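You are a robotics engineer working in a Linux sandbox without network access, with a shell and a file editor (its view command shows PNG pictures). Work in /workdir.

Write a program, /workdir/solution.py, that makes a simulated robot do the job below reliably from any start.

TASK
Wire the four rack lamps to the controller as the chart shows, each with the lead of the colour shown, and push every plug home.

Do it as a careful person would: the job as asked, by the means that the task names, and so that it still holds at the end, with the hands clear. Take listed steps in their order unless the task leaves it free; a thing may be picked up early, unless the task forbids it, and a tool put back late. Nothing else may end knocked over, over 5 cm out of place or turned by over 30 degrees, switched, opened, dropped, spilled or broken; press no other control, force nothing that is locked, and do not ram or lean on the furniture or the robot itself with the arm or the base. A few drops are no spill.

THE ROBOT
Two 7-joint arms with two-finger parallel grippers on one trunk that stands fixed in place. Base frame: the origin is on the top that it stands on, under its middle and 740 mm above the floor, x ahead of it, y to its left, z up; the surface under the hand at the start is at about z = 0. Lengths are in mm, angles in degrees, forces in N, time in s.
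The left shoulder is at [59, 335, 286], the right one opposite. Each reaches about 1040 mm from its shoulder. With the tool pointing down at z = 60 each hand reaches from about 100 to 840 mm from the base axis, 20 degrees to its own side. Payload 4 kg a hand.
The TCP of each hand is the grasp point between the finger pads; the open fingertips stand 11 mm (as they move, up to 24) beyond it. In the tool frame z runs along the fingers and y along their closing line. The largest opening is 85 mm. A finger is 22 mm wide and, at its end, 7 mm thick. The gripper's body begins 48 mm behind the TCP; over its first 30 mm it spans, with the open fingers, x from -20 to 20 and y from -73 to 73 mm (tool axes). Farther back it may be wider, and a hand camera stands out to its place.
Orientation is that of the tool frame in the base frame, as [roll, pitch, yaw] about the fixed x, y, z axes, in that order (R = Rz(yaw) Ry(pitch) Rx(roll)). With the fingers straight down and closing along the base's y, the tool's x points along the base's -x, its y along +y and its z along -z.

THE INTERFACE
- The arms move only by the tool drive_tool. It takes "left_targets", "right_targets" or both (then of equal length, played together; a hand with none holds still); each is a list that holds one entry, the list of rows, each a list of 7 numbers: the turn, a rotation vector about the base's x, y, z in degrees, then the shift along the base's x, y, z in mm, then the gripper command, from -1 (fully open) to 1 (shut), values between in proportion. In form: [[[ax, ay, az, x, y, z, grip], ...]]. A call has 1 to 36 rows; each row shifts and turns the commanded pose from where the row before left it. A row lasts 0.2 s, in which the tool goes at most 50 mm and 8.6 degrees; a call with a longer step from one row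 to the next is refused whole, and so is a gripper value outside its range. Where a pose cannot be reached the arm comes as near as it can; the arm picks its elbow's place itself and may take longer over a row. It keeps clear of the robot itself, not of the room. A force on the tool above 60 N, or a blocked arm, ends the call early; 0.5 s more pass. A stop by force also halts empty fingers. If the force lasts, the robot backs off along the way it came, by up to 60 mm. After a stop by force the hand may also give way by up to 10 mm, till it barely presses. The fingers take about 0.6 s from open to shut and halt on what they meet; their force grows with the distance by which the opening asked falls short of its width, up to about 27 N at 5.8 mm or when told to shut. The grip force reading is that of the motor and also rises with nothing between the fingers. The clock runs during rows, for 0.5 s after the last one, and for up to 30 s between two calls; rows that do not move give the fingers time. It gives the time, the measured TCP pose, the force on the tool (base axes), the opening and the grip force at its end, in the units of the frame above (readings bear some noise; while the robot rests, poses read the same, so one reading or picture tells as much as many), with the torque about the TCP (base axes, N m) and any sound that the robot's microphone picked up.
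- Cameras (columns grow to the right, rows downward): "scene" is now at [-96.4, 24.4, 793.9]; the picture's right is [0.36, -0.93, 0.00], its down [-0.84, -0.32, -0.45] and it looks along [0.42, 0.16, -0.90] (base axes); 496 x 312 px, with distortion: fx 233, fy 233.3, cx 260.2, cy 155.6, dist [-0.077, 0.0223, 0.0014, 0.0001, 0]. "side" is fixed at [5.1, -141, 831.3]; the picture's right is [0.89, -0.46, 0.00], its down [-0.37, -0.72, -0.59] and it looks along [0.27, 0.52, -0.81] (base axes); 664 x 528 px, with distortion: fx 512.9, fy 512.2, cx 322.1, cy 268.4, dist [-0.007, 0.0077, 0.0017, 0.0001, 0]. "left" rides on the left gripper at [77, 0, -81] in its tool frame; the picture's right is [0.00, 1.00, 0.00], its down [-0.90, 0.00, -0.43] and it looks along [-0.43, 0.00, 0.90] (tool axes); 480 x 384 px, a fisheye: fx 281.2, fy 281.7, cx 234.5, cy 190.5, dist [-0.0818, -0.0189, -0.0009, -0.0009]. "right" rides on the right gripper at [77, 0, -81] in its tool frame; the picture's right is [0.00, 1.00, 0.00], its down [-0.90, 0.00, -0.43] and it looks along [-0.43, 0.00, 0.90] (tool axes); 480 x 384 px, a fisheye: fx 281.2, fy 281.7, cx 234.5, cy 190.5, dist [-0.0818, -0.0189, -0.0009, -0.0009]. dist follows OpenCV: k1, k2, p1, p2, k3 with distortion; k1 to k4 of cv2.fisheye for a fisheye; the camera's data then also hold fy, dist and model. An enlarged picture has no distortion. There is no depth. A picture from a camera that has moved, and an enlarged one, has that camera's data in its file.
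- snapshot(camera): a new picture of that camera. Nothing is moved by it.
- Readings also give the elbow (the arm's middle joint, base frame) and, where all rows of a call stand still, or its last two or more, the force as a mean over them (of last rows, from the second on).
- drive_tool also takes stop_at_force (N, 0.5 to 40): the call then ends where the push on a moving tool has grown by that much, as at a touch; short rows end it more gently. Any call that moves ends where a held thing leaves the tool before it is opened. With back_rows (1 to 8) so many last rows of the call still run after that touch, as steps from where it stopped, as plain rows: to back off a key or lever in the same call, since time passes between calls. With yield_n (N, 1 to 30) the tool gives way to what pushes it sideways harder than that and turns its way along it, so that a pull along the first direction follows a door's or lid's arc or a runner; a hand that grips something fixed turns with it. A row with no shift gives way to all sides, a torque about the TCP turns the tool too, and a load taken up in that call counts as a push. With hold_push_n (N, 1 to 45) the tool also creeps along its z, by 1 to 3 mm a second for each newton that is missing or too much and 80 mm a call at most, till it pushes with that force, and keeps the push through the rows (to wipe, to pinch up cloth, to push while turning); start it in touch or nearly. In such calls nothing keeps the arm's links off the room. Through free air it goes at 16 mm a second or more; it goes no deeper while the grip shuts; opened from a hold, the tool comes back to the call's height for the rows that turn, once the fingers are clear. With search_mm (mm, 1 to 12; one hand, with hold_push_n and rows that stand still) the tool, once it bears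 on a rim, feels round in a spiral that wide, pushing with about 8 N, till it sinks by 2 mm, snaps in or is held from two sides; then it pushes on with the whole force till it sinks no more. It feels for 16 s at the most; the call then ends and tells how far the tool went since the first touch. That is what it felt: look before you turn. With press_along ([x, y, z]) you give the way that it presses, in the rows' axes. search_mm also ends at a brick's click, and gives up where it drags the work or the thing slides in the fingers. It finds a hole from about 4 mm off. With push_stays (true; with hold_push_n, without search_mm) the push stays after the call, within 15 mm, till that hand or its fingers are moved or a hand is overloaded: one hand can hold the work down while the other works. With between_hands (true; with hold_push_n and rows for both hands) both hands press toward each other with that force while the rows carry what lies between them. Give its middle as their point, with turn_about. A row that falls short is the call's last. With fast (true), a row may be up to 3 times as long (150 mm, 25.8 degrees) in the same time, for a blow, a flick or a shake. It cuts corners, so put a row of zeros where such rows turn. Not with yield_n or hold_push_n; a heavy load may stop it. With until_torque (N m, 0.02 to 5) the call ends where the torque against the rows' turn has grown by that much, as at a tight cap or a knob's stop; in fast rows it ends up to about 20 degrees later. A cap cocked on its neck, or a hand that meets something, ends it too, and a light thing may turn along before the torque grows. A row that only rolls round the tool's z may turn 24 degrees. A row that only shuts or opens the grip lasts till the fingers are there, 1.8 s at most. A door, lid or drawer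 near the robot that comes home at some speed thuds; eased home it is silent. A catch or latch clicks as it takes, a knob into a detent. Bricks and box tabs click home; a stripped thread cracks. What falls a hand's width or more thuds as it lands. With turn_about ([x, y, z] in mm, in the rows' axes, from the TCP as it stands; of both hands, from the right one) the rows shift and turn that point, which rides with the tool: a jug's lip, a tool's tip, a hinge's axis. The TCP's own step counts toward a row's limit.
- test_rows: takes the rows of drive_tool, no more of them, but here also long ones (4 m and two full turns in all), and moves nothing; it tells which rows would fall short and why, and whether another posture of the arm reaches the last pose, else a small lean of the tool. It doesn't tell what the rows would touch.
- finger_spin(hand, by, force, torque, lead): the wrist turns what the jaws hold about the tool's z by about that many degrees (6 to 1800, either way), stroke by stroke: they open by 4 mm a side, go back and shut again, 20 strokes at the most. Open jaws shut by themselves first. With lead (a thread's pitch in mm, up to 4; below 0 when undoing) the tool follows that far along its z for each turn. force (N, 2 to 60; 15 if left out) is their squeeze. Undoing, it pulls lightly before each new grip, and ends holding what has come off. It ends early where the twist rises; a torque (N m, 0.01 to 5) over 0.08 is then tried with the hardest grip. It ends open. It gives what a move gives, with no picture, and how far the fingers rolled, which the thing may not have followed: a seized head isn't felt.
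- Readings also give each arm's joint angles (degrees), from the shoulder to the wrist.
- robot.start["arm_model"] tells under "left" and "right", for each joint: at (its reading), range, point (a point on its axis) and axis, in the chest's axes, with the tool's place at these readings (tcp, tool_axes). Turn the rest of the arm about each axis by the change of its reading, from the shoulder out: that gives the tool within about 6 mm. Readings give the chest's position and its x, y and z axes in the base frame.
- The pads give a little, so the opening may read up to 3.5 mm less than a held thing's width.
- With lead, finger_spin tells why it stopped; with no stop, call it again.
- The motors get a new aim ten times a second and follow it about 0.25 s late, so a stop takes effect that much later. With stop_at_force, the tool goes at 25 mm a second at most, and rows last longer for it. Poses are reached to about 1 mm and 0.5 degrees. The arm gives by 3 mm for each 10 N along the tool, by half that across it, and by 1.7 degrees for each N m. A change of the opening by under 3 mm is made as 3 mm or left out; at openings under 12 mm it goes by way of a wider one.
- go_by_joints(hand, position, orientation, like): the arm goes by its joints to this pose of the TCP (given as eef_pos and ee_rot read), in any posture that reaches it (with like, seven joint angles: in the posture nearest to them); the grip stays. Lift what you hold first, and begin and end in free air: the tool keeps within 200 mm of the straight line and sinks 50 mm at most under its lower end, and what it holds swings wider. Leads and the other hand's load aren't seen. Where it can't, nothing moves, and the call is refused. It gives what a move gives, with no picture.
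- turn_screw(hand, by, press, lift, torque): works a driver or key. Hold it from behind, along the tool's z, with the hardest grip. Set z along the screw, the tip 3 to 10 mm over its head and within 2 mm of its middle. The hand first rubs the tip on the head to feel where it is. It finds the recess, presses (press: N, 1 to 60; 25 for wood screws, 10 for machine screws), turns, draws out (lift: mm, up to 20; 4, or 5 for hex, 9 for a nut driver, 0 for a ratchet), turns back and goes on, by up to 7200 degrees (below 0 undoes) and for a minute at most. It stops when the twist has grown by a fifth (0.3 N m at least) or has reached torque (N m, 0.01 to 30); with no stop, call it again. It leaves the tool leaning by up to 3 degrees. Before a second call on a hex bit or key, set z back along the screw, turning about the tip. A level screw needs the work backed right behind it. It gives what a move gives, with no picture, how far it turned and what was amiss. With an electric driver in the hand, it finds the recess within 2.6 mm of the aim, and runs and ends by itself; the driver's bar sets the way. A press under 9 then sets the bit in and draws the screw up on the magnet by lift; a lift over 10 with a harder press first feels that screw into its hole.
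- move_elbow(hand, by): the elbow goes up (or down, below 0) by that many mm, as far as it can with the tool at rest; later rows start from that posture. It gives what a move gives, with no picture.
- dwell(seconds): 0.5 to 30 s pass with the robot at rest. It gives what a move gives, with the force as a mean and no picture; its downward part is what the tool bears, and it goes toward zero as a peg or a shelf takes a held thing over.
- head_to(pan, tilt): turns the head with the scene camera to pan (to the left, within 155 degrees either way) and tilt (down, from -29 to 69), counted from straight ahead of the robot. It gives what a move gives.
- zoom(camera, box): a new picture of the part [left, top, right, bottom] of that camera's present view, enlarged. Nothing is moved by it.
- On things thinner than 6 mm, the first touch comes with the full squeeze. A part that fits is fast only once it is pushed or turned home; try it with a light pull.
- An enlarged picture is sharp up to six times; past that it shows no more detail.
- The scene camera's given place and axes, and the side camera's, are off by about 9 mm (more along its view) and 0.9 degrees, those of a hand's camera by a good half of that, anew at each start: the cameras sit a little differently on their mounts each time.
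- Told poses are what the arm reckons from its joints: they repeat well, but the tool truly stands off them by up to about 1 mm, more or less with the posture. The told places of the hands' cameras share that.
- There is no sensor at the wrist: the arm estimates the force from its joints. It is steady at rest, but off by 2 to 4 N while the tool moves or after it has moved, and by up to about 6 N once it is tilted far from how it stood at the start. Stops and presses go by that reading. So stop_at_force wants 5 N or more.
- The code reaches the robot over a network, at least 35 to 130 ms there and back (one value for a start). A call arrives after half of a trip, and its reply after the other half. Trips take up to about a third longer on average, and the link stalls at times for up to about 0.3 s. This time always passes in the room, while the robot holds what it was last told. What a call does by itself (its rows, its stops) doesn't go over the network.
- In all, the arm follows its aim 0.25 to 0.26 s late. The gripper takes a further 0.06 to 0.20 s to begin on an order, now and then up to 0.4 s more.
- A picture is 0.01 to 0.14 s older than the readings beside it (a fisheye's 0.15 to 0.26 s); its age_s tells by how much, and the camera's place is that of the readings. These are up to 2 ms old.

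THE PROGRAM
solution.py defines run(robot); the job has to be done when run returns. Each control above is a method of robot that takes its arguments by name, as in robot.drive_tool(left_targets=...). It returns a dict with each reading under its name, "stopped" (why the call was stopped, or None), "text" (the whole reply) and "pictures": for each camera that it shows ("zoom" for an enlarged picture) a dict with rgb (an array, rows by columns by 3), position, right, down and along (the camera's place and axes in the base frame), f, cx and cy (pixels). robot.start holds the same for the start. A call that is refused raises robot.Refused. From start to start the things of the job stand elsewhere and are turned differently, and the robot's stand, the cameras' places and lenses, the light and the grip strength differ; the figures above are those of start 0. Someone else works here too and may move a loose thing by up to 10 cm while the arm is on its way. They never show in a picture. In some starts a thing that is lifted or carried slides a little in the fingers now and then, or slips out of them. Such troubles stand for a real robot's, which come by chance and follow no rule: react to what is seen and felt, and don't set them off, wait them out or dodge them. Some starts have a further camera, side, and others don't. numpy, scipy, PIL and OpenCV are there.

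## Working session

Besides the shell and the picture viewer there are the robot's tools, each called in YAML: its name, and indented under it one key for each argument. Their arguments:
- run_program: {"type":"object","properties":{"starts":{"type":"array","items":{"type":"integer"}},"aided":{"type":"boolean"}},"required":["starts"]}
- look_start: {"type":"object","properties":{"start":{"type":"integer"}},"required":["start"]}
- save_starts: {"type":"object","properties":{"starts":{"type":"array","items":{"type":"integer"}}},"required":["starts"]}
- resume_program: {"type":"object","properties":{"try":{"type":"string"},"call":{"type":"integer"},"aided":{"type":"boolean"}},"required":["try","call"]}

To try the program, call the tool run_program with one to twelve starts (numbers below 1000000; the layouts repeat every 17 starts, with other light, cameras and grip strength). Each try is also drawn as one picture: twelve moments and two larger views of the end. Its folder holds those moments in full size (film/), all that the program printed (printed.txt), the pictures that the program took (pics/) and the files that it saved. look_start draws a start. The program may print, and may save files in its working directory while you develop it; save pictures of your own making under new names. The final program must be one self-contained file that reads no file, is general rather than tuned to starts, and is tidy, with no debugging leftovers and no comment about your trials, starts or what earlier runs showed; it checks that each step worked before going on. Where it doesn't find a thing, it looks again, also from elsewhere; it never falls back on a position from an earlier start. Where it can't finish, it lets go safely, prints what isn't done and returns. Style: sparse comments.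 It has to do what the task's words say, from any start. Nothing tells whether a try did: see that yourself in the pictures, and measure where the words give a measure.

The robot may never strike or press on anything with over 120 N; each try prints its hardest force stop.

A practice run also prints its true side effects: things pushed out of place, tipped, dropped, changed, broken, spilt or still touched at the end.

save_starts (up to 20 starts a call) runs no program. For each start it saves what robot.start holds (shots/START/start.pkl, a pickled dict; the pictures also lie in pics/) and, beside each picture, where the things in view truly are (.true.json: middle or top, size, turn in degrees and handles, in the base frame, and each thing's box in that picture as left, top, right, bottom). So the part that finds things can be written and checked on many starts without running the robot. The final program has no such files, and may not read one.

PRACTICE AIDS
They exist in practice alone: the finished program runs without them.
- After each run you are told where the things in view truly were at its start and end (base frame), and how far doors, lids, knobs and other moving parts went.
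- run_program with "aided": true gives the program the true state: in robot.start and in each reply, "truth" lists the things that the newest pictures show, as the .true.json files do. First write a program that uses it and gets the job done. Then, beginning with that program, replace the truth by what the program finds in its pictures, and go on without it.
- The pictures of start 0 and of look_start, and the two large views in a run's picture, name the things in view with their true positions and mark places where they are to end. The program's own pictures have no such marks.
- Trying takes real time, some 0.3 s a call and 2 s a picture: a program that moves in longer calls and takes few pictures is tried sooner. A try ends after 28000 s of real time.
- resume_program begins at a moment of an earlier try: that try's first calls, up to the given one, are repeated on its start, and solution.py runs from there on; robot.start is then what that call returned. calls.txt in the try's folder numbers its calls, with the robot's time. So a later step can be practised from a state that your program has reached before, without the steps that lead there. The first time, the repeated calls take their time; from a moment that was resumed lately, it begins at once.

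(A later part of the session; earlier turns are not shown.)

```bash
cd /workdir; cat src/d_plugs.py src/c_rack.py
```

```text
# ---------------------------------------------------------------- plugs and cords

def chroma(rgb):
    rgb = rgb + 12 * BENCH_COLOUR
    return rgb / rgb.sum(axis=-1, keepdims=True)


def colour_shares(rgb, bench):
    """How much of each lead's colour a pixel holds: 0 on the bench and on grey, 1 on the lead."""
    off = chroma(rgb.astype(np.float32) * (BENCH_COLOUR / bench * bench.sum())) - BENCH_COLOUR
    shares = {}
    for name, colour in COLOURS.items():
        way = colour - BENCH_COLOUR
        along = off @ unit(way)
        across = np.sqrt(np.maximum((off ** 2).sum(axis=-1) - along ** 2, 0))
        stray = np.maximum(across - 0.2 * along - 0.035, 0)
        shares[name] = np.clip((along - 4 * stray) / np.linalg.norm(way), 0, 1).astype(np.float32)
    return shares


def bench_colour(view):
    pixels = cv2.blur(view.rgb, (3, 3))[::3, ::3].reshape(-1, 3).astype(float)
    pixels = chroma(pixels[pixels.sum(axis=1) > 180])
    colour = BENCH_COLOUR
    for radius in (0.05, 0.035, 0.025):
        near = pixels[np.linalg.norm(pixels - colour, axis=1) < radius]
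        colour = np.median(near, axis=0) if len(near) > 200 else colour
    return colour


def ring(x, radius):
    a = np.radians(np.arange(0, 360, 15))
    return np.column_stack([np.full(len(a), x), radius * np.cos(a), radius * np.sin(a)])


@functools.cache
def plug_parts():
    """Corner points of the plug's convex parts."""
    corners = np.array(list(itertools.product((-1, 1), repeat=3)))
    octant = unit(np.array([c for c in itertools.product(range(4), repeat=3) if sum(c) == 3], float))
    return {"body": np.vstack([c * (BODY / 2 - BODY_ROUNDING + BODY_ROUNDING * octant) for c in corners]),
            "relief": np.vstack([ring(-BODY[0] / 2, RELIEF_RADII[0]), ring(-TAIL, RELIEF_RADII[1])]),
            "nose": corners * NOSE / 2 + [BODY[0] / 2 + NOSE[0] / 2, 0, 0],
            "cord": np.vstack([ring(-TAIL, CORD_RADIUS), ring(-TAIL - 10, CORD_RADIUS)])}


def plug_pattern(heading, sight):
    """Weights for matching a plug on a map with 1 mm pixels, seen along the given direction."""
    masks = {}
    for name, points in plug_parts().items():
        points = points @ axes(heading).T
        flat = points[:, :2] - points[:, 2:] * sight[:2] / sight[2]
        hull = cv2.convexHull(np.round((flat[:, ::-1] + 42) * 16).astype(np.int32))
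        masks[name] = cv2.fillConvexPoly(np.zeros((85, 85), np.uint8), hull, 1, shift=4)
    coloured = masks["body"] | masks["relief"]
    if axes(heading)[:, 0] @ sight < 0:
        coloured &= ~masks["nose"]
    inner = cv2.erode(coloured, np.ones((2, 2)))
    around = cv2.dilate(coloured, np.ones((9, 9))) & ~cv2.dilate(coloured | masks["cord"], np.ones((2, 2)))
    weights = inner + 0.5 * (masks["cord"] & ~inner) - 0.5 * around - 0.7 * (masks["nose"] & ~coloured)
    return (weights / weights[weights > 0].sum()).astype(np.float32)


def match_plug(view, share, near, reach, headings=range(0, 360, 8)):
    """The best-matching pose of a lying plug near a place, and its score."""
    span = np.arange(-reach - 42, reach + 43)
    x, y = np.meshgrid(near[0] + span, near[1] + span, indexing="ij")
    patch = np.minimum(view.sample(share, np.dstack([x, y, np.full(x.shape, near[2])])) / 0.7, 1)
    best = (None, -1.0)
    for heading in headings:
        score = cv2.matchTemplate(patch, plug_pattern(heading, near - view.pose.p), cv2.TM_CCORR)
        if score.max() > best[1]:
            i, j = np.unravel_index(score.argmax(), score.shape)
            best = Pose(near + [i - reach, j - reach, 0], axes(heading)), float(score.max())
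    return best


def outline(view, pose):
    """Points of the plug's coloured outline in its own frame, and the outward normals in the picture."""
    hulls = {}
    for name, points in plug_parts().items():
        uv = view.project(pose.to_world(points))
        order = cv2.convexHull(uv.astype(np.float32), returnPoints=False)[:, 0]
        side = np.roll(uv[order], -1, axis=0) - uv[order]
        hulls[name] = points[order], uv[order], unit(side[:, ::-1] * [1, -1]), np.linalg.norm(side, axis=1)
    mm = view.focal[0] / view.pose.to_local(pose.p)[2]
    nose_in_front = pose.to_local(view.pose.p)[0] > BODY[0] / 2
    found = []
    for name, others in (("body", ["relief", "cord"] + ["nose"] * int(nose_in_front)), ("relief", ["body", "cord"])):
        corners, _, normals, lengths = hulls[name]
        ends = np.cumsum(lengths)
        at = np.arange(0, ends[-1], 0.7 * mm)
        k = np.searchsorted(ends, at)
        part = ((ends[k] - at) / lengths[k])[:, None]
        points = corners[k] * part + np.roll(corners, -1, axis=0)[k] * (1 - part)
        uv = view.project(pose.to_world(points))
        free = view.sees(pose.to_world(points), 3)
        for other in others:
            free &= ((uv[:, None] - hulls[other][1]) * hulls[other][2]).sum(axis=2).max(axis=1) > 0.7 * mm
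        found.append((points[free], normals[k][free]))
    return *map(np.vstack, zip(*found)), mm


def find_edges(view, share, pose, reach):
    """Where the picture shows the outline: model points, their normals and pixels, and weights."""
    points, normals, mm = outline(view, pose)
    uv = view.project(pose.to_world(points))
    steps = np.arange(-reach - 0.6, reach + 0.61, 0.1)
    grid = uv[:, None] + normals[:, None] * steps[:, None] * mm
    profiles = ndimage.map_coordinates(share, [grid[..., 1], grid[..., 0]], order=1, mode="nearest")
    fall = -ndimage.gaussian_filter1d(profiles, max(2.5, 12 / mm), axis=1, order=1) * max(6.5, 32 / mm)
    fall *= 1 - 0.5 * (steps / steps[-1]) ** 2
    shifts = steps[0] + 0.1 * np.array([peak_place(f) for f in fall])
    return points, normals / mm, uv + normals * shifts[:, None] * mm, np.clip(fall.max(axis=1) / 0.25, 0, 1) ** 2


def fit_plug(view, share, prior, spread, start=None, gripped=False):
    """Fits the plug's outline to the picture. Gives the pose and the share of the outline that fits.

    spread tells how far the pose may lie from the prior, along and about the prior's axes. The last
    two unknowns are how much thinner the plug looks: all round, and where the pads cover its sides.
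    """
    def pose_at(x):
        return prior @ Pose(x[:3], turn(x[3:6]))

    def misses(x):
        sides = (np.abs(points[:, 1]) > BODY[1] / 2 - 0.6) & (points[:, 0] > -BODY[0] / 2 - 0.1)
        return ((view.project(pose_at(x).to_world(points)) - uv) * normals).sum(axis=1) + x[6] + x[7] * sides

    offset = prior.inverse() @ (start or prior)
    x, spread = np.r_[offset.p, rotvec(offset.R), 0.0, 0.0], np.r_[spread, 0.1, 1.0 if gripped else 0.01]
    for reach in (4.0, 2.5, 1.5, 1.0, 1.0):
        points, normals, uv, strength = find_edges(view, share, pose_at(x), reach)
        if len(strength) < 30:
            return prior, 0.0
        for _ in range(4):
            miss = misses(x)
            J = np.column_stack([(misses(x + d) - miss) / 1e-3 for d in 1e-3 * np.eye(8)])
            weights = strength / (1 + (miss / (0.25 * reach)) ** 2) ** 2 / (0.35 * reach) ** 2
            x = x - np.linalg.solve(J.T * weights @ J + np.diag(spread ** -2.0), J.T * weights @ miss + x / spread ** 2)
    return pose_at(x), float(np.mean(strength * (np.abs(misses(x)) < 0.45)))


def silhouette(view, pose, margin):
    """Mask of the pixels that a plug covers."""
    mask = np.zeros(view.rgb.shape[:2], np.uint8)
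    for points in plug_parts().values():
        uv = np.clip(view.project(pose.to_world(points)), -5000, 5000)
        cv2.fillConvexPoly(mask, cv2.convexHull(np.round(uv).astype(np.int32)), 1)
    size = 2 * round(min(margin * view.focal[0] / np.linalg.norm(pose.p - view.pose.p), 30)) + 1
    return cv2.dilate(mask, np.ones((size, size))) > 0


@dataclass(eq=False)
class Plug:
    """A loose plug; with no score, it is only where the cord goes out of sight."""
    colour: str
    pose: Pose
    score: float

    @property
    def tail(self):
        return Pose(self.pose.ahead(-TAIL).p, axes(self.pose.heading))

    def boxes(self):
        return [(self.pose, BODY / 2), (self.pose.ahead(TIP - NOSE[0] / 2), NOSE / 2),
                (self.pose.ahead(RELIEF_LENGTH / 2 - TAIL), np.array([RELIEF_LENGTH / 2, 4.0, 4.0]))]


def distinct(plugs):
    kept = []
    for plug in sorted(plugs, key=lambda p: -p.score):
        if all(np.linalg.norm(plug.pose.p - other.pose.p) > 13 for other in kept):
            kept.append(plug)
    return kept


class Sight:
    """A view with the leads' colours picked out."""

    def __init__(self, view, bench):
        self.view, self.shares = view, colour_shares(view.rgb, bench)
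        self.leads = np.max(list(self.shares.values()), axis=0)

    def hide(self, colour, pose):
        self.shares[colour] = self.shares[colour] * ~silhouette(self.view, pose, 2.0)

    def read(self, image, points):
        points = np.asarray(points)
        return self.view.sample(image, points.reshape(-1, points.shape[-2], 3)).reshape(points.shape[:-1])

    def plugs(self, colour):
        """Likely plugs in a top view, the best first."""
        thick, found = cv2.blur(self.shares[colour], (12, 12)), []
        for _ in range(10):
            row, column = np.unravel_index(thick.argmax(), thick.shape)
            if thick[row, column] < 0.3:
                break
            cv2.circle(thick, (int(column), int(row)), 15, 0, -1)
            pose, score = match_plug(self.view, self.shares[colour], self.view.at_height([column, row], BODY[2] / 2), 12)
            if score > 0.45:
                found.append(Plug(colour, pose, score))
        return distinct(found)

    def locate(self, plug, reach, turns):
        """The exact pose of a plug in a close view, or None."""
        share = self.shares[plug.colour]
        headings = plug.pose.heading + np.arange(-turns, turns + 1, 8)
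        guess, score = match_plug(self.view, share, plug.pose.at_height(BODY[2] / 2).p, reach, headings)
        pose, support = fit_plug(self.view, share, guess.at_height(8.0), [6, 6, 4, 7, 9, 10], guess)
        log("  locate", plug.colour, desc(pose), round(score, 2), round(support, 2))  #D
        if support < 0.45 or score < 0.45 or pose.p[2] < 3:
            return None
        if pose.p[2] < BODY[2] / 2 + 0.3:
            return Pose(self.view.at_height(self.view.project(pose.p), BODY[2] / 2), axes(pose.heading))
        return Pose(pose.p, axes(pose.heading, pose.pitch))

    def follow_cord(self, colour, start, length):
        """Frames along a cord from the start on, each with its x pointing back along it."""
        frames, lost = [start], 0
        turns = np.arange(-40, 41, 8.0)
        while len(frames) * CORD_STEP < length and lost < 6:
            here = frames[-1]
            ways = -direction(here.heading + turns)
            scores = self.read(self.shares[colour], here.p + ways[:, None] * np.arange(3, 17.0)[:, None]).mean(axis=1)
            k = np.argmax(scores * (1 - (turns / 90) ** 2)) if scores.max() > 0.15 else len(turns) // 2
            lost = lost + 1 if scores.max() < 0.15 else 0
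            height = max(CORD_RADIUS, here.p[2] - 0.6 - 0.15 * max(here.p[2] - 7, 0))
            frames.append(Pose(here.p + CORD_STEP * ways[k], axes(here.heading + turns[k])).at_height(height))
        return frames[:len(frames) - lost]

    def centre_on_cord(self, colour, frame, reach):
        """The frame moved aside and turned to lie on its cord, and how well the cord shows there."""
        aside, angle = (g.ravel() for g in np.meshgrid(np.arange(-reach, reach + 0.1, 0.5), np.arange(-24, 25, 4.0)))
        places = frame.p + aside[:, None] * frame.R[:, 1]
        along, across = (g.ravel()[:, None] for g in np.meshgrid(np.arange(-12, 13, 3.0), (-1.5, 0, 1.5)))
        ways = direction(frame.heading + angle)[:, None]
        scores = self.read(self.shares[colour], places[:, None] + along * ways + across * np.cross(UP, ways)).mean(axis=1)
        best = np.argmax(scores - 0.01 * np.abs(aside) - 0.001 * np.abs(angle))
        return Pose(places[best], axes(frame.heading + angle[best])), float(scores[best])

    def cord_points(self, colour):
        return self.view.at_height(np.argwhere(cv2.blur(self.shares[colour], (3, 3)) > 0.6)[:, ::-1], CORD_RADIUS)

    def frame_on_cord(self, colour, place):
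        tries = [self.centre_on_cord(colour, Pose(place, axes(heading)), 2.0) for heading in range(0, 180, 45)]
        return max(tries, key=lambda t: t[1])[0]

    def cord_ends(self, colour, seed):
        """Where a cord goes out of sight, both ways from a random point of it, as poses that point outwards."""
        points = self.cord_points(colour)
        if not len(points):
            return []
        start = self.frame_on_cord(colour, np.random.default_rng(seed).choice(points))
        ends = [self.follow_cord(colour, Pose(start.p, axes(start.heading + turned)), LEAD_LENGTH)[-1]
                for turned in (0, 180)]
        return [Pose(end.p, axes(end.heading + 180)) for end in ends]

    def is_left_of(self, plug, other):
        """Whether a plug's half of the lead runs on the left of the other half, looking towards the plugs."""
        halves = [self.follow_cord(p.colour, p.tail, 220) for p in (plug, other)]
        return sum(np.cross(a.R[:, 0] + b.R[:, 0], a.p - b.p)[2] for a, b in zip(*halves)) > 0

    def crowding(self, colour, weight, places):
        """How thickly leads lie round places of a top view; the given lead counts with its own weight."""
        leads = (self.leads > 0.3) - np.float32(1 - weight) * (self.shares[colour] > 0.3)
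        return self.read(cv2.blur(leads, (49, 49)), places).mean(axis=-1)

    def near(self, colours, pixels):
        """Mask of the given leads and what is next to them."""
        mask = np.zeros(self.leads.shape, bool)
        for colour in colours:
            mask |= self.shares[colour] > 0.3
        return ndimage.binary_dilation(mask, iterations=pixels)

    def touches(self, colour, others):
        return np.sum((self.shares[colour] > 0.3) & self.near(others, 3)) > 10

    def pieces(self, colour, bridges):
        """Into how many pieces a lead is cut by what lies on it, not counting the given colours."""
        own = self.shares[colour] > 0.3
        labels, _ = ndimage.label(own | self.near(bridges, 2), np.ones((3, 3)))
        return int((np.bincount(labels[own]) > 40).sum())
# ---------------------------------------------------------------- lamps, controller and chart

def find_domes(view):
    hsv = cv2.cvtColor(view.rgb, cv2.COLOR_RGB2HSV_FULL).astype(float)
    mask = (hsv[..., 0] > 12) & (hsv[..., 0] < 32) & (hsv[..., 1] > 130) & (hsv[..., 2] > 90)
    mask = cv2.morphologyEx(mask.astype(np.uint8), cv2.MORPH_CLOSE, np.ones((3, 3)))
    k = max(3, int(view.focal[0] / 850 * 14) | 1)
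    mask = cv2.morphologyEx(mask, cv2.MORPH_OPEN, cv2.getStructuringElement(cv2.MORPH_ELLIPSE, (k, k)))
    _, _, stats, centres = cv2.connectedComponentsWithStats(mask)
    found = []
    for stat, centre in zip(stats[1:], centres[1:]):
        p = view.at_height(centre, DOME_HEIGHT)
        area = stat[4] * (view.pose.to_local(p)[2] / view.focal[0]) ** 2
        if 500 < area < 2600 and 300 < p[0] < 600:
            found.append(p)
    return found


def face_picture(view, pose, half_width, low, high, scale):
    """Upright grey picture of the face that holds a socket, and the places of its pixels."""
    y, z = np.meshgrid(np.arange(half_width, -half_width - 0.01, -1 / scale), np.arange(high, low - 0.01, -1 / scale))
    points = pose.to_world(np.dstack([0 * y, y, z]))
    return view.sample(view.rgb.mean(axis=2, dtype=np.float32), points), points


def match_sockets(view, pose, framed, count, reach):
    """Pixels of the best-matching sockets near the pose, with their scores."""
    y, z = np.meshgrid(np.linspace(-10, 10, 81), np.linspace(-7.5, 7.5, 61))
    outside = np.maximum(np.abs(y) - MOUTH[0] / 2, np.abs(z) - MOUTH[1] / 2)
    pattern = np.exp(-((outside - 0.35) / 0.7) ** 2) if framed else np.clip(outside + 0.5, 0, 1)
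    face, points = face_picture(view, pose, reach[0] + 10, -reach[1] - 7.5, reach[1] + 7.5, 4)
    score = cv2.matchTemplate(cv2.GaussianBlur(face, (0, 0), 1), pattern.astype(np.float32), cv2.TM_CCOEFF_NORMED)
    points = points[30:-30, 40:-40]
    score[~view.sees(points, 10 * view.focal[0] / np.linalg.norm(pose.p - view.pose.p))] = 0
    pixels, scores = [], []
    for _ in range(count):
        row, column = np.unravel_index(score.argmax(), score.shape)
        pixels.append(view.project(points[row, column]))
        scores.append(float(score[row, column]))
        score[max(row - 80, 0):row + 80, max(column - 80, 0):column + 80] = 0
    return np.array(pixels), np.array(scores)


def peak_place(profile):
    k = int(np.clip(np.argmax(profile), 1, len(profile) - 2))
    a, b, c = profile[k - 1:k + 2]
    return k + np.clip((a - c) / min(2 * (a - 2 * b + c), -1e-9), -1, 1)


def centre_socket(view, pose, pixel):
    """The pixel of the middle of a socket's mouth, from its four edges."""
    pose = Pose(view.at_height(pixel, pose.p[2]), pose.R)
    face, _ = face_picture(view, pose, 10, -10, 10, 10)
    offsets = []
    for profile, half in ((face[70:131].mean(axis=0), MOUTH[0] / 2), (face[:, 50:151].mean(axis=1), MOUTH[1] / 2)):
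        edge, slope = round(half * 10), np.gradient(ndimage.gaussian_filter1d(profile, 1.5))
        offsets.append((peak_place(-slope[88 - edge:113 - edge]) + peak_place(slope[88 + edge:113 + edge]) - 24) / 20)
    return view.project(pose.to_world([0, -offsets[0], -offsets[1]]))


def sight_socket(view, pose, framed, reach=(8, 10)):
    pixels, scores = match_sockets(view, pose, framed, 1, reach)
    return centre_socket(view, pose, pixels[0]) if scores[0] > 0.6 else None


def discover_sockets(view, guess, framed, count, width):
    """Places of a box's sockets from left to right, given its place only roughly."""
    tries = [match_sockets(view, guess.shifted(guess.R[:, 0] * depth), framed, count, (width, 45))
             for depth in (-36, -24, -12, 0, 12, 24, 36)]
    pixels, scores = max(tries, key=lambda t: t[1].sum())
    places = view.at_height(pixels, SOCKET_HEIGHT)
    if scores.min() < 0.6 or np.ptp(guess.to_local(places)[:, 0]) > 25:
        return None
    return places[np.argsort(-guess.to_local(places)[:, 1])]


def glyph(patch, light, after_word=False):
    """The light or dark number in a grey patch, cut out and brought to one size."""
    patch = patch if light else -patch
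    low, high = np.percentile(patch, [35, 95])
    ink = np.clip((patch - low) / max(high - low, 1e-3), 0, 1).astype(np.float32)
    _, labels, stats, _ = cv2.connectedComponentsWithStats((ink > 0.5).astype(np.uint8))
    height, width = ink.shape
    letters = [k for k, (x, y, w, h, area) in enumerate(stats) if k and h > 0.3 * height and w > 0.35 * h
               and area > 0.15 * h * h and 0 < x < width - w and 0 < y < height - h]
    if not letters:
        return None
    mask = np.isin(labels, letters)
    columns = np.flatnonzero(mask.any(axis=0))
    if after_word and len(columns) > 1:
        columns = columns[np.diff(columns).argmax() + 1:]
    rows = np.flatnonzero(mask[:, columns[0]:].any(axis=1))
    word = cv2.resize(ink[rows[0]:rows[-1] + 1, columns[0]:columns[-1] + 1], (40, 32), interpolation=cv2.INTER_AREA)
    word = cv2.GaussianBlur(word, (0, 0), 1.5)
    return unit((word - word.mean()).ravel())


def read_number(view, pose, framed):
    """The number over a socket, as a glyph."""
    return glyph(face_picture(view, pose, 14 if framed else 24, 9, 41, 5)[0], framed)


def find_bars(view, bench):
    """The ends of the chart's coloured bars: left and right pixel for each colour."""
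    bars = {}
    light = cv2.dilate(view.rgb.min(axis=2), np.ones((5, 5)))
    for name, share in colour_shares(view.rgb, bench).items():
        _, labels, stats, _ = cv2.connectedComponentsWithStats((share > 0.5).astype(np.uint8))
        best = 0
        for k in np.flatnonzero(stats[1:, 4] > view.focal[0] ** 2 / 3000) + 1:
            pixels = np.argwhere(labels == k)[:, ::-1].astype(float)
            spreads, ways = np.linalg.eigh(np.cov(pixels.T))
            way, (width, length) = ways[:, 1] * np.sign(ways[0, 1]), np.sqrt(12 * spreads)
            middle = pixels.mean(axis=0)
            beside = np.round(middle + np.outer([-1.3, 1.3], ways[:, 0]) * width).astype(int)
            beside = np.clip(beside, 0, view.size - 1)
            paper = light[beside[:, 1], beside[:, 0]].min() > 0.6 * np.percentile(light, 95)
            if paper and way[0] > 0.6 and length > 4 * width and len(pixels) > max(best, 0.8 * width * length):
                best, bars[name] = len(pixels), middle + np.outer([-0.5, 0.5], way) * length
    return bars


def read_chart(view, bench):
    """For each colour, the glyphs of the port's and the rack's number."""
    bars = find_bars(view, bench)
    if len(bars) < len(COLOURS):
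        return None
    order = sorted(bars, key=lambda name: bars[name][:, 1].mean())
    grid = np.array([[(x, 100 * row) for x in (0, 300)] for row in range(len(order))], float)
    mapping, _ = cv2.findHomography(grid.reshape(-1, 2), np.vstack([bars[name] for name in order]))
    grey, rows = view.rgb.mean(axis=2, dtype=np.float32), {}
    for row, name in enumerate(order):
        words = []
        for left, right, light in ((-225, 0, True), (305, 580, False)):
            x, y = np.meshgrid(np.arange(left, right, 0.7), np.arange(-31, 31, 0.7) + 100 * row)
            uv = cv2.perspectiveTransform(np.dstack([x, y]), mapping).astype(np.float32)
            words.append(glyph(cv2.remap(grey, uv[..., 0], uv[..., 1], cv2.INTER_CUBIC), light, True))
        rows[name] = words
    return rows


def pair_up(wanted, present):
    """For each wanted glyph the index of the present one that it is, or None if that is in doubt."""
    if any(g is None for g in (*wanted, *present)):
        return None
    likeness = np.array(wanted) @ np.array(present).T
    orders = sorted(itertools.permutations(range(len(present))), key=lambda o: -np.trace(likeness[:, o]))
    best, second = (np.diag(likeness[:, o]) for o in orders[:2])
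    return orders[0] if best.min() > 0.5 and best.sum() - second.sum() > 0.04 else None
```

```bash
cd /workdir; cat src/e_survey.py; cat sm.sh lg.sh build.sh ed.py rp.py t23.py t29.py
```

```text
# ---------------------------------------------------------------- survey

@dataclass(eq=False)
class Box:
    """A lamp or the controller; its frame lies between its sockets."""
    name: str
    pose: Pose
    count: int
    measured: bool = False


@dataclass(eq=False)
class Socket:
    box: Box
    index: int
    colour: str = ""
    number: np.ndarray = None
    plugged: bool = False

    @property
    def framed(self):
        return self.box.count > 1

    @property
    def pose(self):
        return self.box.pose.shifted(self.box.pose.R[:, 1] * PORT_PITCH * ((self.box.count - 1) / 2 - self.index))

    @property
    def home(self):
        """The pose of a plug that is pushed home."""
        return self.plug_at(NOSE[0])

    def plug_at(self, depth):
        return self.pose.ahead(depth - TIP)

    def __str__(self):
        return f"port {self.index + 1} from the left" if self.framed else self.box.name


class Station:
    """The robot and the row of boxes: finds the sockets, calibrates the cameras on them and reads the chart."""

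    # Heading, tilt, and how far the TCP stands back from a box, aside and above it.
    LOOKS = [(0, 10, 70, 0, 130), (0, 8, 40, 0, 75), (45, 5, 55, 0, 90), (20, 30, 40, 0, 60), (-25, 5, 45, 0, 85),
             (0, 8, 40, 50, 90), (0, 8, 40, -50, 90)]

    def __init__(self, robot):
        self.link, self.room = Link(robot), Room()
        self.head = Head(self.link)
        self.arms = [Arm(self.link, self.room, side) for side in ("left", "right")]
        self.boxes, self.sockets, self.sightings = [], [], []
        self.bench = {}
        self.working = list(self.arms)

    def use(self, arm=None):
        """Parks every other arm."""
        for other in self.working:
            if other is not arm:
                other.park()
        self.working = [arm] if arm else []

    def face_bench(self):
        self.head.turn_to(0.7 * heading_of([450, self.room.middle]), 58)

    def survey(self):
        self.find_row()
        for arm in self.arms:
            self.measure_side(arm)
        for box, arm in itertools.product(self.boxes, self.arms):
            if not box.measured:
                self.inspect(arm, box, self.LOOKS[:3])
        if not all(box.measured for box in self.boxes):
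            raise Trouble("not every socket was found")
        self.sightings = [(arm, picture, s, centre_socket(View(picture, arm.mount_error), s.pose, pixel))
                          for arm, picture, s, pixel in self.sightings]
        self.adjust()
        self.fill_room(0.0)
        self.use()
        self.calibrate_head()
        self.assign_colours()

    def find_row(self):
        domes = find_domes(self.head.view)
        for pan, tilt in ((10, 56), (30, 56), (-15, 56), (10, 42)):
            if len(domes) != 4:
                self.use()
                self.head.turn_to(pan, tilt)
                domes = find_domes(self.head.view)
        if len(domes) != 4:
            raise Trouble("the four lamps were not found")
        domes = np.array(sorted(domes, key=lambda p: -p[1]))
        R = axes(heading_of(domes[0] - domes[3]) - 90)
        faces = [Pose(p - R[:, 0] * LAMP_WIDTH / 2, R).at_height(SOCKET_HEIGHT) for p in domes]
        self.boxes = [Box(f"lamp {k + 1} from the left", face, 1) for k, face in enumerate(faces)]
        self.boxes.insert(2, Box("the controller", Pose((faces[1].p + faces[2].p) / 2, R), 4))
        self.sockets = [Socket(box, k) for box in self.boxes for k in range(box.count)]
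        self.fill_room(20.0)

    def fill_room(self, doubt):
        room, row = self.room, self.boxes[2].pose.at_height(0)
        room.front, room.middle, room.left_bound = row.p[0] - doubt, row.p[1], max(550, self.boxes[0].pose.p[1] + 235)
        room.boxes = [(Pose(np.zeros(3), np.eye(3)), np.array([36.0, 36.0, 900.0]))]
        for box in self.boxes:
            width = LAMP_WIDTH if box.count == 1 else CONTROLLER_WIDTH
            middle = box.pose.at_height(0).ahead(LAMP_WIDTH / 2)
            room.boxes.append((middle, np.array([LAMP_WIDTH / 2, width / 2, BOX_HEIGHT]) + doubt))
            if box.count == 1:
                room.boxes.append((middle, np.array([21.0, 21.0, DOME_HEIGHT + 25]) + doubt))
        beyond = self.boxes[-1].pose.at_height(0).shifted(row.R[:, 1] * -290)
        room.boxes.append((beyond, np.array([300.0, 200.0, 70.0])))

    def viewpoint(self, arm, box, look):
        heading, tilt, back, aside, up = look
        heading = box.pose.heading + (heading if arm.side == "left" else -heading)
        return Pose(box.pose.p + axes(heading) @ [-back, aside, up], hand_axes(heading, tilt))

    def measure_side(self, arm):
        """Calibrates the arm's camera on the innermost box that it reaches, and measures the boxes beyond."""
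        calibrated = False
        for box in self.boxes[2::-1] if arm.side == "left" else self.boxes[2:]:
            if calibrated:
                self.inspect(arm, box, self.LOOKS[:1]) and self.inspect(arm, box, self.LOOKS[1:2])
            elif arm.spans([self.viewpoint(arm, box, look) for look in self.LOOKS[:4]]):
                calibrated = self.inspect(arm, box, self.LOOKS[:5] if box.count > 1 else self.LOOKS) >= 4

    def inspect(self, arm, box, looks):
        """Sights a box's sockets from several places. Tells how many of the looks found them."""
        sockets, good = [s for s in self.sockets if s.box is box], 0
        for look in looks:
            target = self.viewpoint(arm, box, look)
            if arm.least_cost([target]) > NO_WAY / 2:
                continue
            self.use(arm)
            if np.linalg.norm(arm.aim.p - target.p) > 150 or arm.way_cost([target]) > 8:
                arm.travel([target])
            else:
                arm.go(target, rest=2)
            rough = not (box.measured and arm.mount_error.any())
            half = np.array([0, PORT_PITCH * (box.count - 1) / 2 + 30 + 25 * rough, 45 + 15 * rough])
            view = arm.look(box_corners(box.pose, half))
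            if rough:
                places = discover_sockets(view, box.pose, box.count > 1, box.count, half[1])
                pixels = [] if places is None else view.project(places)
            else:
                pixels = [sight_socket(view, s.pose, s.framed, (16, 22)) for s in sockets]
            seen = [(arm, view.picture, s, pixel) for s, pixel in zip(sockets, pixels) if pixel is not None]
            if seen:
                self.sightings += seen
                box.measured, good = True, good + 1
                self.adjust()
        return good

    def adjust(self):
        """Fits the boxes' places and the errors of both hand cameras to all sightings."""
        views = [View(picture) for _, picture, _, _ in self.sightings]
        guesses = np.array([box.pose.p[:2] for box in self.boxes])

        def misses(x):
            for arm, error in zip(self.arms, x[:12].reshape(2, 6)):
                arm.mount_error = error
            for box, place in zip(self.boxes, x[14:].reshape(-1, 2)):
                box.pose = Pose(np.r_[place, x[12]], axes(x[13]))
            known = [box.pose.p for box in self.boxes if box.measured]
            off_line = (known - np.mean(known, axis=0)) @ axes(x[13])[:, 0]
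            parts = [x[:12] / np.tile([4, 4, 9, 0.6, 0.6, 0.6], 2), [(x[12] - SOCKET_HEIGHT) / 0.3, x[13] / 5],
                     (x[14:] - guesses.ravel()) / 100, off_line]
            for view, (arm, _, socket, pixel) in zip(views, self.sightings):
                view.correct(arm.mount_error)
                depth = view.pose.to_local(socket.pose.p)[2]
                parts.append((view.project(socket.pose.p) - pixel) * depth / view.focal / 0.3)
            return np.concatenate(parts)

        start = np.r_[*(arm.mount_error for arm in self.arms), SOCKET_HEIGHT, self.boxes[2].pose.heading, guesses.ravel()]
        rough = optimize.least_squares(misses, start, max_nfev=5).x
        misses(optimize.least_squares(misses, rough, loss="soft_l1", f_scale=3.0, max_nfev=10).x)

    def calibrate_head(self):
        """Corrects the scene camera by the lamps' domes, whose places are now known."""
        self.face_bench()
        lamps = [box.pose for box in self.boxes if box.count == 1]
        domes = np.array([lamp.to_world([LAMP_WIDTH / 2, 0, DOME_HEIGHT - SOCKET_HEIGHT]) for lamp in lamps])
        view = self.head.look(np.vstack([domes + [0, 0, 60], domes - [250, 0, DOME_HEIGHT]]), 15)
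        self.bench["head"] = bench_colour(view)
        found = np.reshape(find_domes(view), (-1, 3))
        distance = np.linalg.norm(found[:, None] - domes, axis=2)
        good = distance.min(axis=1) < 60
        if good.sum() < 3:
            raise Trouble("the lamps are hidden from the head camera")
        pixels, places = view.project(found[good]), domes[distance.argmin(axis=1)[good]]

        def misses(error):
            view.correct(error)
            return np.r_[error / [7, 7, 14, 0.9, 0.9, 0.9], (view.at_height(pixels, DOME_HEIGHT) - places).ravel()]

        self.head.mount_error = optimize.least_squares(misses, np.zeros(6)).x

    def assign_colours(self):
        """Reads the chart and matches its numbers with those over the sockets."""
        groups = [[s for s in self.sockets if s.framed == framed] for framed in (True, False)]
        for socket in self.sockets:
            views = [View(picture, arm.mount_error) for arm, picture, s, _ in self.sightings if s is socket]
            glyphs = [g for g in (read_number(view, socket.pose, socket.framed) for view in views) if g is not None]
            socket.number = unit(np.median(glyphs, axis=0)) if glyphs else None
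        behind = self.boxes[2].pose.at_height(140).ahead(200)
        for pan, tilt in ((None, None), (0, 45), (20, 40), (-20, 40)):
            if pan is not None:
                self.head.turn_to(heading_of(behind.p) + pan, tilt)
            wide = self.head.look(box_corners(behind, [110, 340, 140]))
            bars = find_bars(wide, self.bench["head"])
            if len(bars) < len(COLOURS):
                continue
            ends = np.vstack([(bar - bar.mean(axis=0)) * 3.3 + bar.mean(axis=0) for bar in bars.values()])
            close = self.head.look(wide.pose.p + 900 * wide.rays(ends), 8)
            for rows in filter(None, (read_chart(view, self.bench["head"]) for view in (close, wide))):
                orders = [pair_up([words[k] for words in rows.values()], [s.number for s in group])
                          for k, group in enumerate(groups)]
                if all(orders):
                    for group, order in zip(groups, orders):
                        for colour, k in zip(rows, order):
                            group[k].colour = colour
                    return self.face_bench() if pan is not None else None
        raise Trouble("the chart could not be read")
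#!/bin/bash
# compact summary
for r in "$@"; do echo "=== $r"; python3 - $r <<'P'
import sys,re
out=[];last=None
for l in open(f'/workdir/runs/{sys.argv[1]}/log.txt'):
    l=l.strip()
    m=re.search(r't=(\d+)',l)
    if m: t=m[1]
    if l.startswith('LEAD'): out.append('\n%s %s:'%(t,l[5:])) if l.endswith(' 1') else out.append(' |'); last=None
    elif l.startswith('PLAN'): last=re.sub(r' from the left','',l).split(' cost')[0].split(' ',2)[2]
    elif l.startswith('grip gap'): out.append(' %s g%s'%(last or 'regrip',l.split()[2])); last=None
    elif l.startswith('>>>'): out.append(' [%s]'%l[4:].replace('Trying again: ','')[:48])
    elif 'heard: pop' in l: out.append(' POP')
    elif 'heard: thud' in l: out.append(' THUD')
    elif 'REFUSED' in l: out.append(' REFUSED')
    elif l.startswith('check'):
        v=l.split('[')[1].split(); out.append(' c%.1f'%float(v[0]))
s=''.join(out); s=re.sub(r'(( \|)?( \[[^]]*\]))\1{2,}',lambda m:m[1]+'*%d'%(len(m[0])//len(m[1])),s); print(s[:2500])
P
done
#!/bin/bash
# lg.sh run  -> high-level log
sed -E "s/array//g; s/np.float64//g; s/ from the left//g; s/(, )?'stops so far[^']*'//; s/!! \[\]//; s/  +/ /g; s/the force on the tool changed by as much as was asked.*/SOFTSTOP/; s/ q \[[^]]*\]//" runs/$1/log.txt | grep -v -E "^ #[0-9]+ (dr|go|zoom|snap|head)[^!]*$" | grep -v -E "^ (push|mouth|locate)" | cut -c1-${2:-220}
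#!/bin/bash
cd /workdir
python3 - "$1" <<'PY'
import glob,sys
parts=[open(f).read().rstrip('\n') for f in sorted(glob.glob('src/[a-w]_*.py'))]
s='\n\n\n'.join(parts)+'\n'
if sys.argv[1]=='final':
    s=''.join(l for l in s.splitlines(True) if not l.rstrip().endswith('#D'))
else:
    s+=open('src/z_dev.py').read()
    if sys.argv[1]: s+=open(sys.argv[1]).read()
open('solution.py','w').write(s); compile(s,'solution.py','exec'); print(len(s.splitlines()),'lines')
PY
def rep(name,*pairs):
    p='/workdir/src/'+name+'.py'; s=open(p).read()
    for a,b in zip(pairs[::2],pairs[1::2]):
        assert s.count(a)==1,(name,s.count(a),a); s=s.replace(a,b)
    open(p,'w').write(s)
"""offline Job at the k-th top view of a run"""
import lib,re,time
from lib import *
lib.log=lambda *a: print(*a) if VERB[0] else None; lib.desc=desc
VERB=[True]
from tr import start
import t13
def job(run,k,close=0):
    s=int(run.split('start')[1])%17; L=open(f'runs/{run}/log.txt').read().split('\n')
    T,yc=t13.tops(run); ns=T[k][0]; D=[load(f'runs/{run}/p{n:03d}.pkl') for n in ns]
    class R: Refused=Exception
    R.start=start(s); J=Job(R); J.find_row()
    sv=[l for l in L if l.startswith('SURVEY')][0]; S=re.findall(r"\('(\w)', ([\d.]+), (-?[\d.]+), ([\d.]+)\)",sv); P=np.array([x[1:] for x in S],float)
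    for b,p in zip(J.boxes,(P[0],P[1],P[2:6].mean(0),P[6],P[7])): b.pose=Pose(p,np.eye(3))
    for so,x in zip(J.sockets,S): so.colour={c[0]:c for c in COLOURS}[x[0]]
    J.fill_room(0.); J.bench=dict(D[0]['bench']); J.link.state.update(D[0]['state']); J.working=[]
    for a in J.arms: a.aim=a.pose
    after=[]; n=0
    for l in L:
        m=re.match(r'\s+#(\d+) (\w+) (\w+)',l)
        if m: n=int(m[1])
        if n<ns[0] and l.startswith('  check'):
            for so in J.sockets:
                if str(so) in l: so.plugged=float(l.split(']')[1].split()[0])>.35
        if m and n>ns[-1] and m[2]=='zoom' and m[3]!='scene': after.append((n,m[3]))
    it=itertools.cycle([View(d['picture'],d['err']) for d in D]); J.head.look=lambda *a: next(it)
    J.head.picture=D[0]['picture']; J.head.mount_error=D[0]['err']; J.find_plugs(); J.after=after; J.run=run
    return J
def closer(J,i=0):
    n,side=J.after[i]; d=load(f'runs/{J.run}/p{n:03d}.pkl'); J.link.state.update(d['state']); J.bench.update(d['bench'])
    arm=[a for a in J.arms if a.side==side][0]; arm.aim=arm.pose; J.working=[arm]; arm.look=lambda *a: View(d['picture'],d['err'])
    return arm
from rp import *
run=sys.argv[1]
for k in eval(sys.argv[2]):
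    try: J=job(run,k)
    except IndexError: break
    t=time.time(); c=J.next_lead(); J.steps[c]+=1; print('==',k,c,[str(s)[:6] for s in J.sockets if s.plugged])
    try:
        if J.loose_plugs(c): p=J.plan(c)
    except Trouble as e: print('TROUBLE',e)
    print('   t %.1f'%(time.time()-t),flush=True)
from t13 import *
ims=[]
for a in sys.argv[1:]:
    run,ks=a.split(':'); T,yc=tops(run)
    for k in eval('list(%s)'%ks):
        im=ortho(run,T[k][0],yc,1.5); cv2.putText(im,f'{run[4:]} {k} #{T[k][0][0]} {T[k][1]}',(5,300),0,.55,(255,255,255),1); ims.append(im)
show(ims,3 if len(ims)>8 else 2)
```

```bash
cd /workdir; ls runs | tail -14; ./sm.sh $(ls runs | grep -E '^01[45]')
```

```text
013_start12
013_start4
014_start0
014_start12
014_start4
014_start8
015_start1
015_start10
015_start2
015_start3
015_start5
015_start6
015_start7
015_start9
=== 014_start0

122 red 1: lamp 2 left g15.2 c0.8
189 red 1: move right g14.7 | port 1 left g15.6 c-1.3
296 blue 1: lamp 1 left g14.7 c0.1
363 blue 1: port 3 left g14.7 c-1.0
405 yellow 1: hoist left g3.9 | lamp 3 right g16.1 c-0.4
556 yellow 1: port 2 left g14.7 c-1.4
614 green 1: hoist left g3.2 | lamp 4 right g14.7 c0.6
756 green 1: port 4 left g16.1 c-1.6 c1.3 c0.7 c-1.4 c-0.9 c-1.4 c-1.2 c0.7 c1.5
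=== 014_start12

73 red 1: lamp 2 left g15.2 c0.1
145 red 1: port 1 right g15.2 c1.3
194 blue 1: lamp 1 left g15.5 c-0.3
267 blue 1: port 3 left g15.5 c0.8
315 yellow 1: hoist left g3.5 | lamp 3 right g15.5 c0.7
461 yellow 1: port 2 left g14.8 c0.2
516 green 1: hoist right g3.2 | lamp 4 right g15.5 c1.1
665 green 1: move left g3.2 | port 4 left g15.2 c1.1 c0.6 c0.5 c1.3 c1.0 c0.9 c0.9 c0.5 c-0.4
=== 014_start4

88 red 1: lamp 2 left g15.2 c-1.0
155 red 1: port 1 right g15.2 c0.5
204 blue 1: lamp 1 left g15.6 c-1.5
284 blue 1: move right g3.2 | port 3 right g14.8 c1.3
367 yellow 1: hoist left g3.6 | lamp 3 right g14.8 c0.1
501 yellow 1: port 2 right g15.6 c0.1
557 green 1: hoist left g2.3 | lamp 4 right g15.2 c0.1
692 green 1: move left g3.6 | [the fingers met something on their way down.] | [the fingers met something on their way down.] | move left g3.2 | move left g3.6 | port 4 left g15.6 c0.6 c-0.3 c-0.2 c1.0 c0.7 c0.5 c0.1 c-1.4 c-0.6
=== 014_start8

86 blue 1: lamp 1 left g14.8 c-0.5
158 blue 1: port 3 left g15.2 c0.8
204 red 1: hoist right g3.0 | lamp 2 left g16.0 [the red plug has slid in the fingers.] | lamp 2 right g14.8 c1.0
392 red 1: port 1 right g15.2 c1.5
439 yellow 1: hoist left g3.4 | lamp 3 right g15.2 c0.6
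567 yellow 1: port 2 left g14.8 [the yellow plug has slid in the fingers.] | port 2 left g15.2 c0.6
712 green 1: hoist left g3.0 | lamp 4 right g15.2 c0.6
846 green 1: port 4 left g14.8 c0.3 c1.0 c0.4 c1.5 c-0.0 c0.7 c1.5 c1.0 c-0.1
=== 015_start1

66 red 1: lamp 2 left g15.2 c-0.0
125 red 1: port 1 right g14.8 c1.4
176 blue 1: lamp 1 left g15.2 c0.8
242 blue 1: port 3 left g15.2 c1.4
284 yellow 1: hoist left g4.0 | port 2 right g14.8 c0.6
417 yellow 1: lamp 3 right g15.2 c0.6
466 green 1: hoist left g3.6 | move right g11.6 | lamp 4 right g15.2 c0.5
645 green 1: port 4 right g15.2 c1.2 c0.6 c0.5 c1.6 c1.0 c0.8 c1.3 c0.2 c0.1
=== 015_start10

62 red 1: lamp 2 left g14.8 c0.4
123 red 1: move left g14.8 | port 1 left g15.1 c0.4
209 blue 1: lamp 1 left g15.1 c0.5
271 blue 1: port 3 right g15.1 c1.4
314 yellow 1: [the fingers met something on their way down.] | hoist left g3.6 | move right g3.6 | move left g3.2 | lamp 3 right g15.1 c0.5
547 yellow 1: move left g3.6 | port 2 right g14.8 c0.6
638 green 1: hoist left g3.6 | lamp 4 left g15.1 c0.8
794 green 1: port 4 left g15.6 c-8.0
876 green 1: move left g3.2 | port 4 left g15.1 c0.5 c0.1 c0.1 c0.9 c0.6 c0.2 c0.8 c0.2 c0.4
=== 015_start2

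77 red 1: lamp 2 left g15.2 c0.4
138 red 1: move left g15.2 | port 1 right g15.2 c1.3
216 blue 1: lamp 1 left g15.2 c-0.3
275 blue 1: port 3 left g15.6 c0.9
318 yellow 1: hoist left g2.9 | lamp 3 right g15.2 c-0.4
448 yellow 1: port 2 right g15.2 c0.7
497 green 1: lamp 4 right g15.2 c0.4
563 green 1: port 4 left g15.2 c0.7 c0.6 c-0.0 c1.6 c0.9 c0.5 c1.2 c1.2 c0.6
=== 015_start3

86 blue 1: lamp 1 left g15.2 c1.9
154 blue 1: port 3 right g15.2 c1.1
201 red 1: hoist right g4.0 | [no grasp of the red lead stands up to a close lo] | move left g3.2 | lamp 2 left g14.8 c1.3
406 red 1: port 1 right g14.8 c0.3
519 red 1: port 1 right g15.2 c1.4
570 yellow 1: hoist left g3.2 | lamp 3 right g14.8 c0.1
691 yellow 1: port 2 right g15.2 c1.3
748 green 1: hoist left g4.0 | lamp 4 left g15.2 c-0.1
901 green 1: port 4 left g15.2 POP c1.5 c-0.3 c-1.0 c1.4 c-1.5 c0.8 c1.6 c0.8 c1.7
993 yellow 1: lamp 3 left g15.6 c-0.0 c0.2 c0.3 c1.4 c-1.6 c1.1 c1.6 c1.0 c2.1
=== 015_start5

78 red 1: lamp 2 left g15.2 c0.0
134 red 1: port 1 right g15.2 c1.3
180 blue 1: hoist right g4.0 | move left g11.6 | port 3 left g15.2 c1.4
344 blue 1: move right g15.2 | lamp 1 left g15.2 c1.4
442 yellow 1: hoist left g3.2 | move right g12.0 | lamp 3 right g15.2 c0.7
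615 yellow 1: port 2 right g15.6 c1.5
694 green 1: hoist left g3.2 | lamp 4 right g15.6 [the lead slipped out of the fingers.] | lamp 4 left g15.2 [the green plug has slid in the fingers.] | lamp 4 left g14.4 [the green plug lies on its side.] | port 4 left g15.6 c1.3
950 green 1: lamp 4 left g14.8 c0.8 c1.0 c0.7 c1.7 c1.1 c1.0 c1.3 c0.6 c1.1
=== 015_start6

76 blue 1: lamp 1 left g15.2 c2.7
150 blue 1: port 3 right g14.8 c0.9
198 red 1: hoist left g3.6 | lamp 2 left g15.2 c0.5
335 red 1: move right g3.6 POP c1.8 [the right hand finds no way.]*55 [Not done: no red plug is home in port 1 from the] [Not done: no yellow plug is home in port 2 from ] [Not done: no blue plug is home in port 3 from th] [Not done: no green plug is home in port 4 from t] [Not done: no yellow plug is home in lamp 3 from ] [Not done: no green plug is home in lamp 4 from t]
=== 015_start7

66 red 1: lamp 2 left g15.1 c0.5
130 red 1: port 1 right g14.8 c1.2
181 blue 1: lamp 1 left g15.1 c0.4
243 blue 1: port 3 right g15.7 c1.1
294 yellow 1: hoist left g3.2 | move left g3.2 | lamp 3 left g14.8 c0.1
473 yellow 1: port 2 left g14.8 c0.6
525 green 1: hoist right g3.2 | port 4 right g14.8 c1.8
688 green 1: lamp 4 right g16.4 POP c0.1 c0.4 c0.4 c-0.8 c0.6 c1.0 c1.3 c0.4 c0.6
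794 green 1: port 4 left g14.0 [the green plug lies on its side.] | move right g14.4 | move left g8.5 [the fingers did not close on what they should.] | port 4 left g14.4 [the green plug lies on its side.] | [the green lead is not where it was.] | move right g14.0 | regrip g15.1 POP c-3.8 c0.2 c0.9 c0.9 c1.0 c0.6 c0.1
1071 green 1: lamp 4 right g0.0 [the fingers did not close on what they should.] | hoist right g2.3 | lamp 4 right g15.1 c0.2
1224 green 1: [the green lead is not where it was.] | [the green lead is not where it was.] | move right g3.2 | port 4 left g14.0 [the green plug lies on its side.] | move right g2.9 | port 4 left g15.1 c0.7 c0.3 c0.4 c2.0 c1.1 c0.7 c1.1 c1.2 c0.2
=== 015_start9

65 blue 1: lamp 1 left g15.1 c0.5
128 blue 1: move left g3.6 | port 3 right g15.1 c0.9
204 red 1: hoist right g3.9 | lamp 2 left g14.8 c0.1
326 red 1: [no grasp of the red lead stands up to a close lo] | [the red lead cannot be taken anywhere.] | move right g3.1 [the lead caught on something.] | move left g3.6 POP c-0.5 c0.3 c0.2 | port 1 right g15.1 c0.6
539 blue 1: port 3 right g15.1 c0.8
585 yellow 1: hoist left g3.6 | lamp 3 right g14.8 c0.3
730 yellow 1: port 2 right g15.1 c0.7
788 green 1: hoist left g3.1 | lamp 4 right g15.1 c0.4
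925 green 1: port 4 right g15.7 c0.6 c0.5 c0.4 c1.8 c0.4 c0.9 c0.7 c0.8 c0.2
```

```bash
cd /workdir; python3 t29.py '015_start3:range(4,12)' ; cp v/m.png v/m1.png; python3 t29.py '015_start6:range(0,5)' '015_start7:range(7,10)'; cp v/m.png v/m2.png
```

```text
(no output)
```

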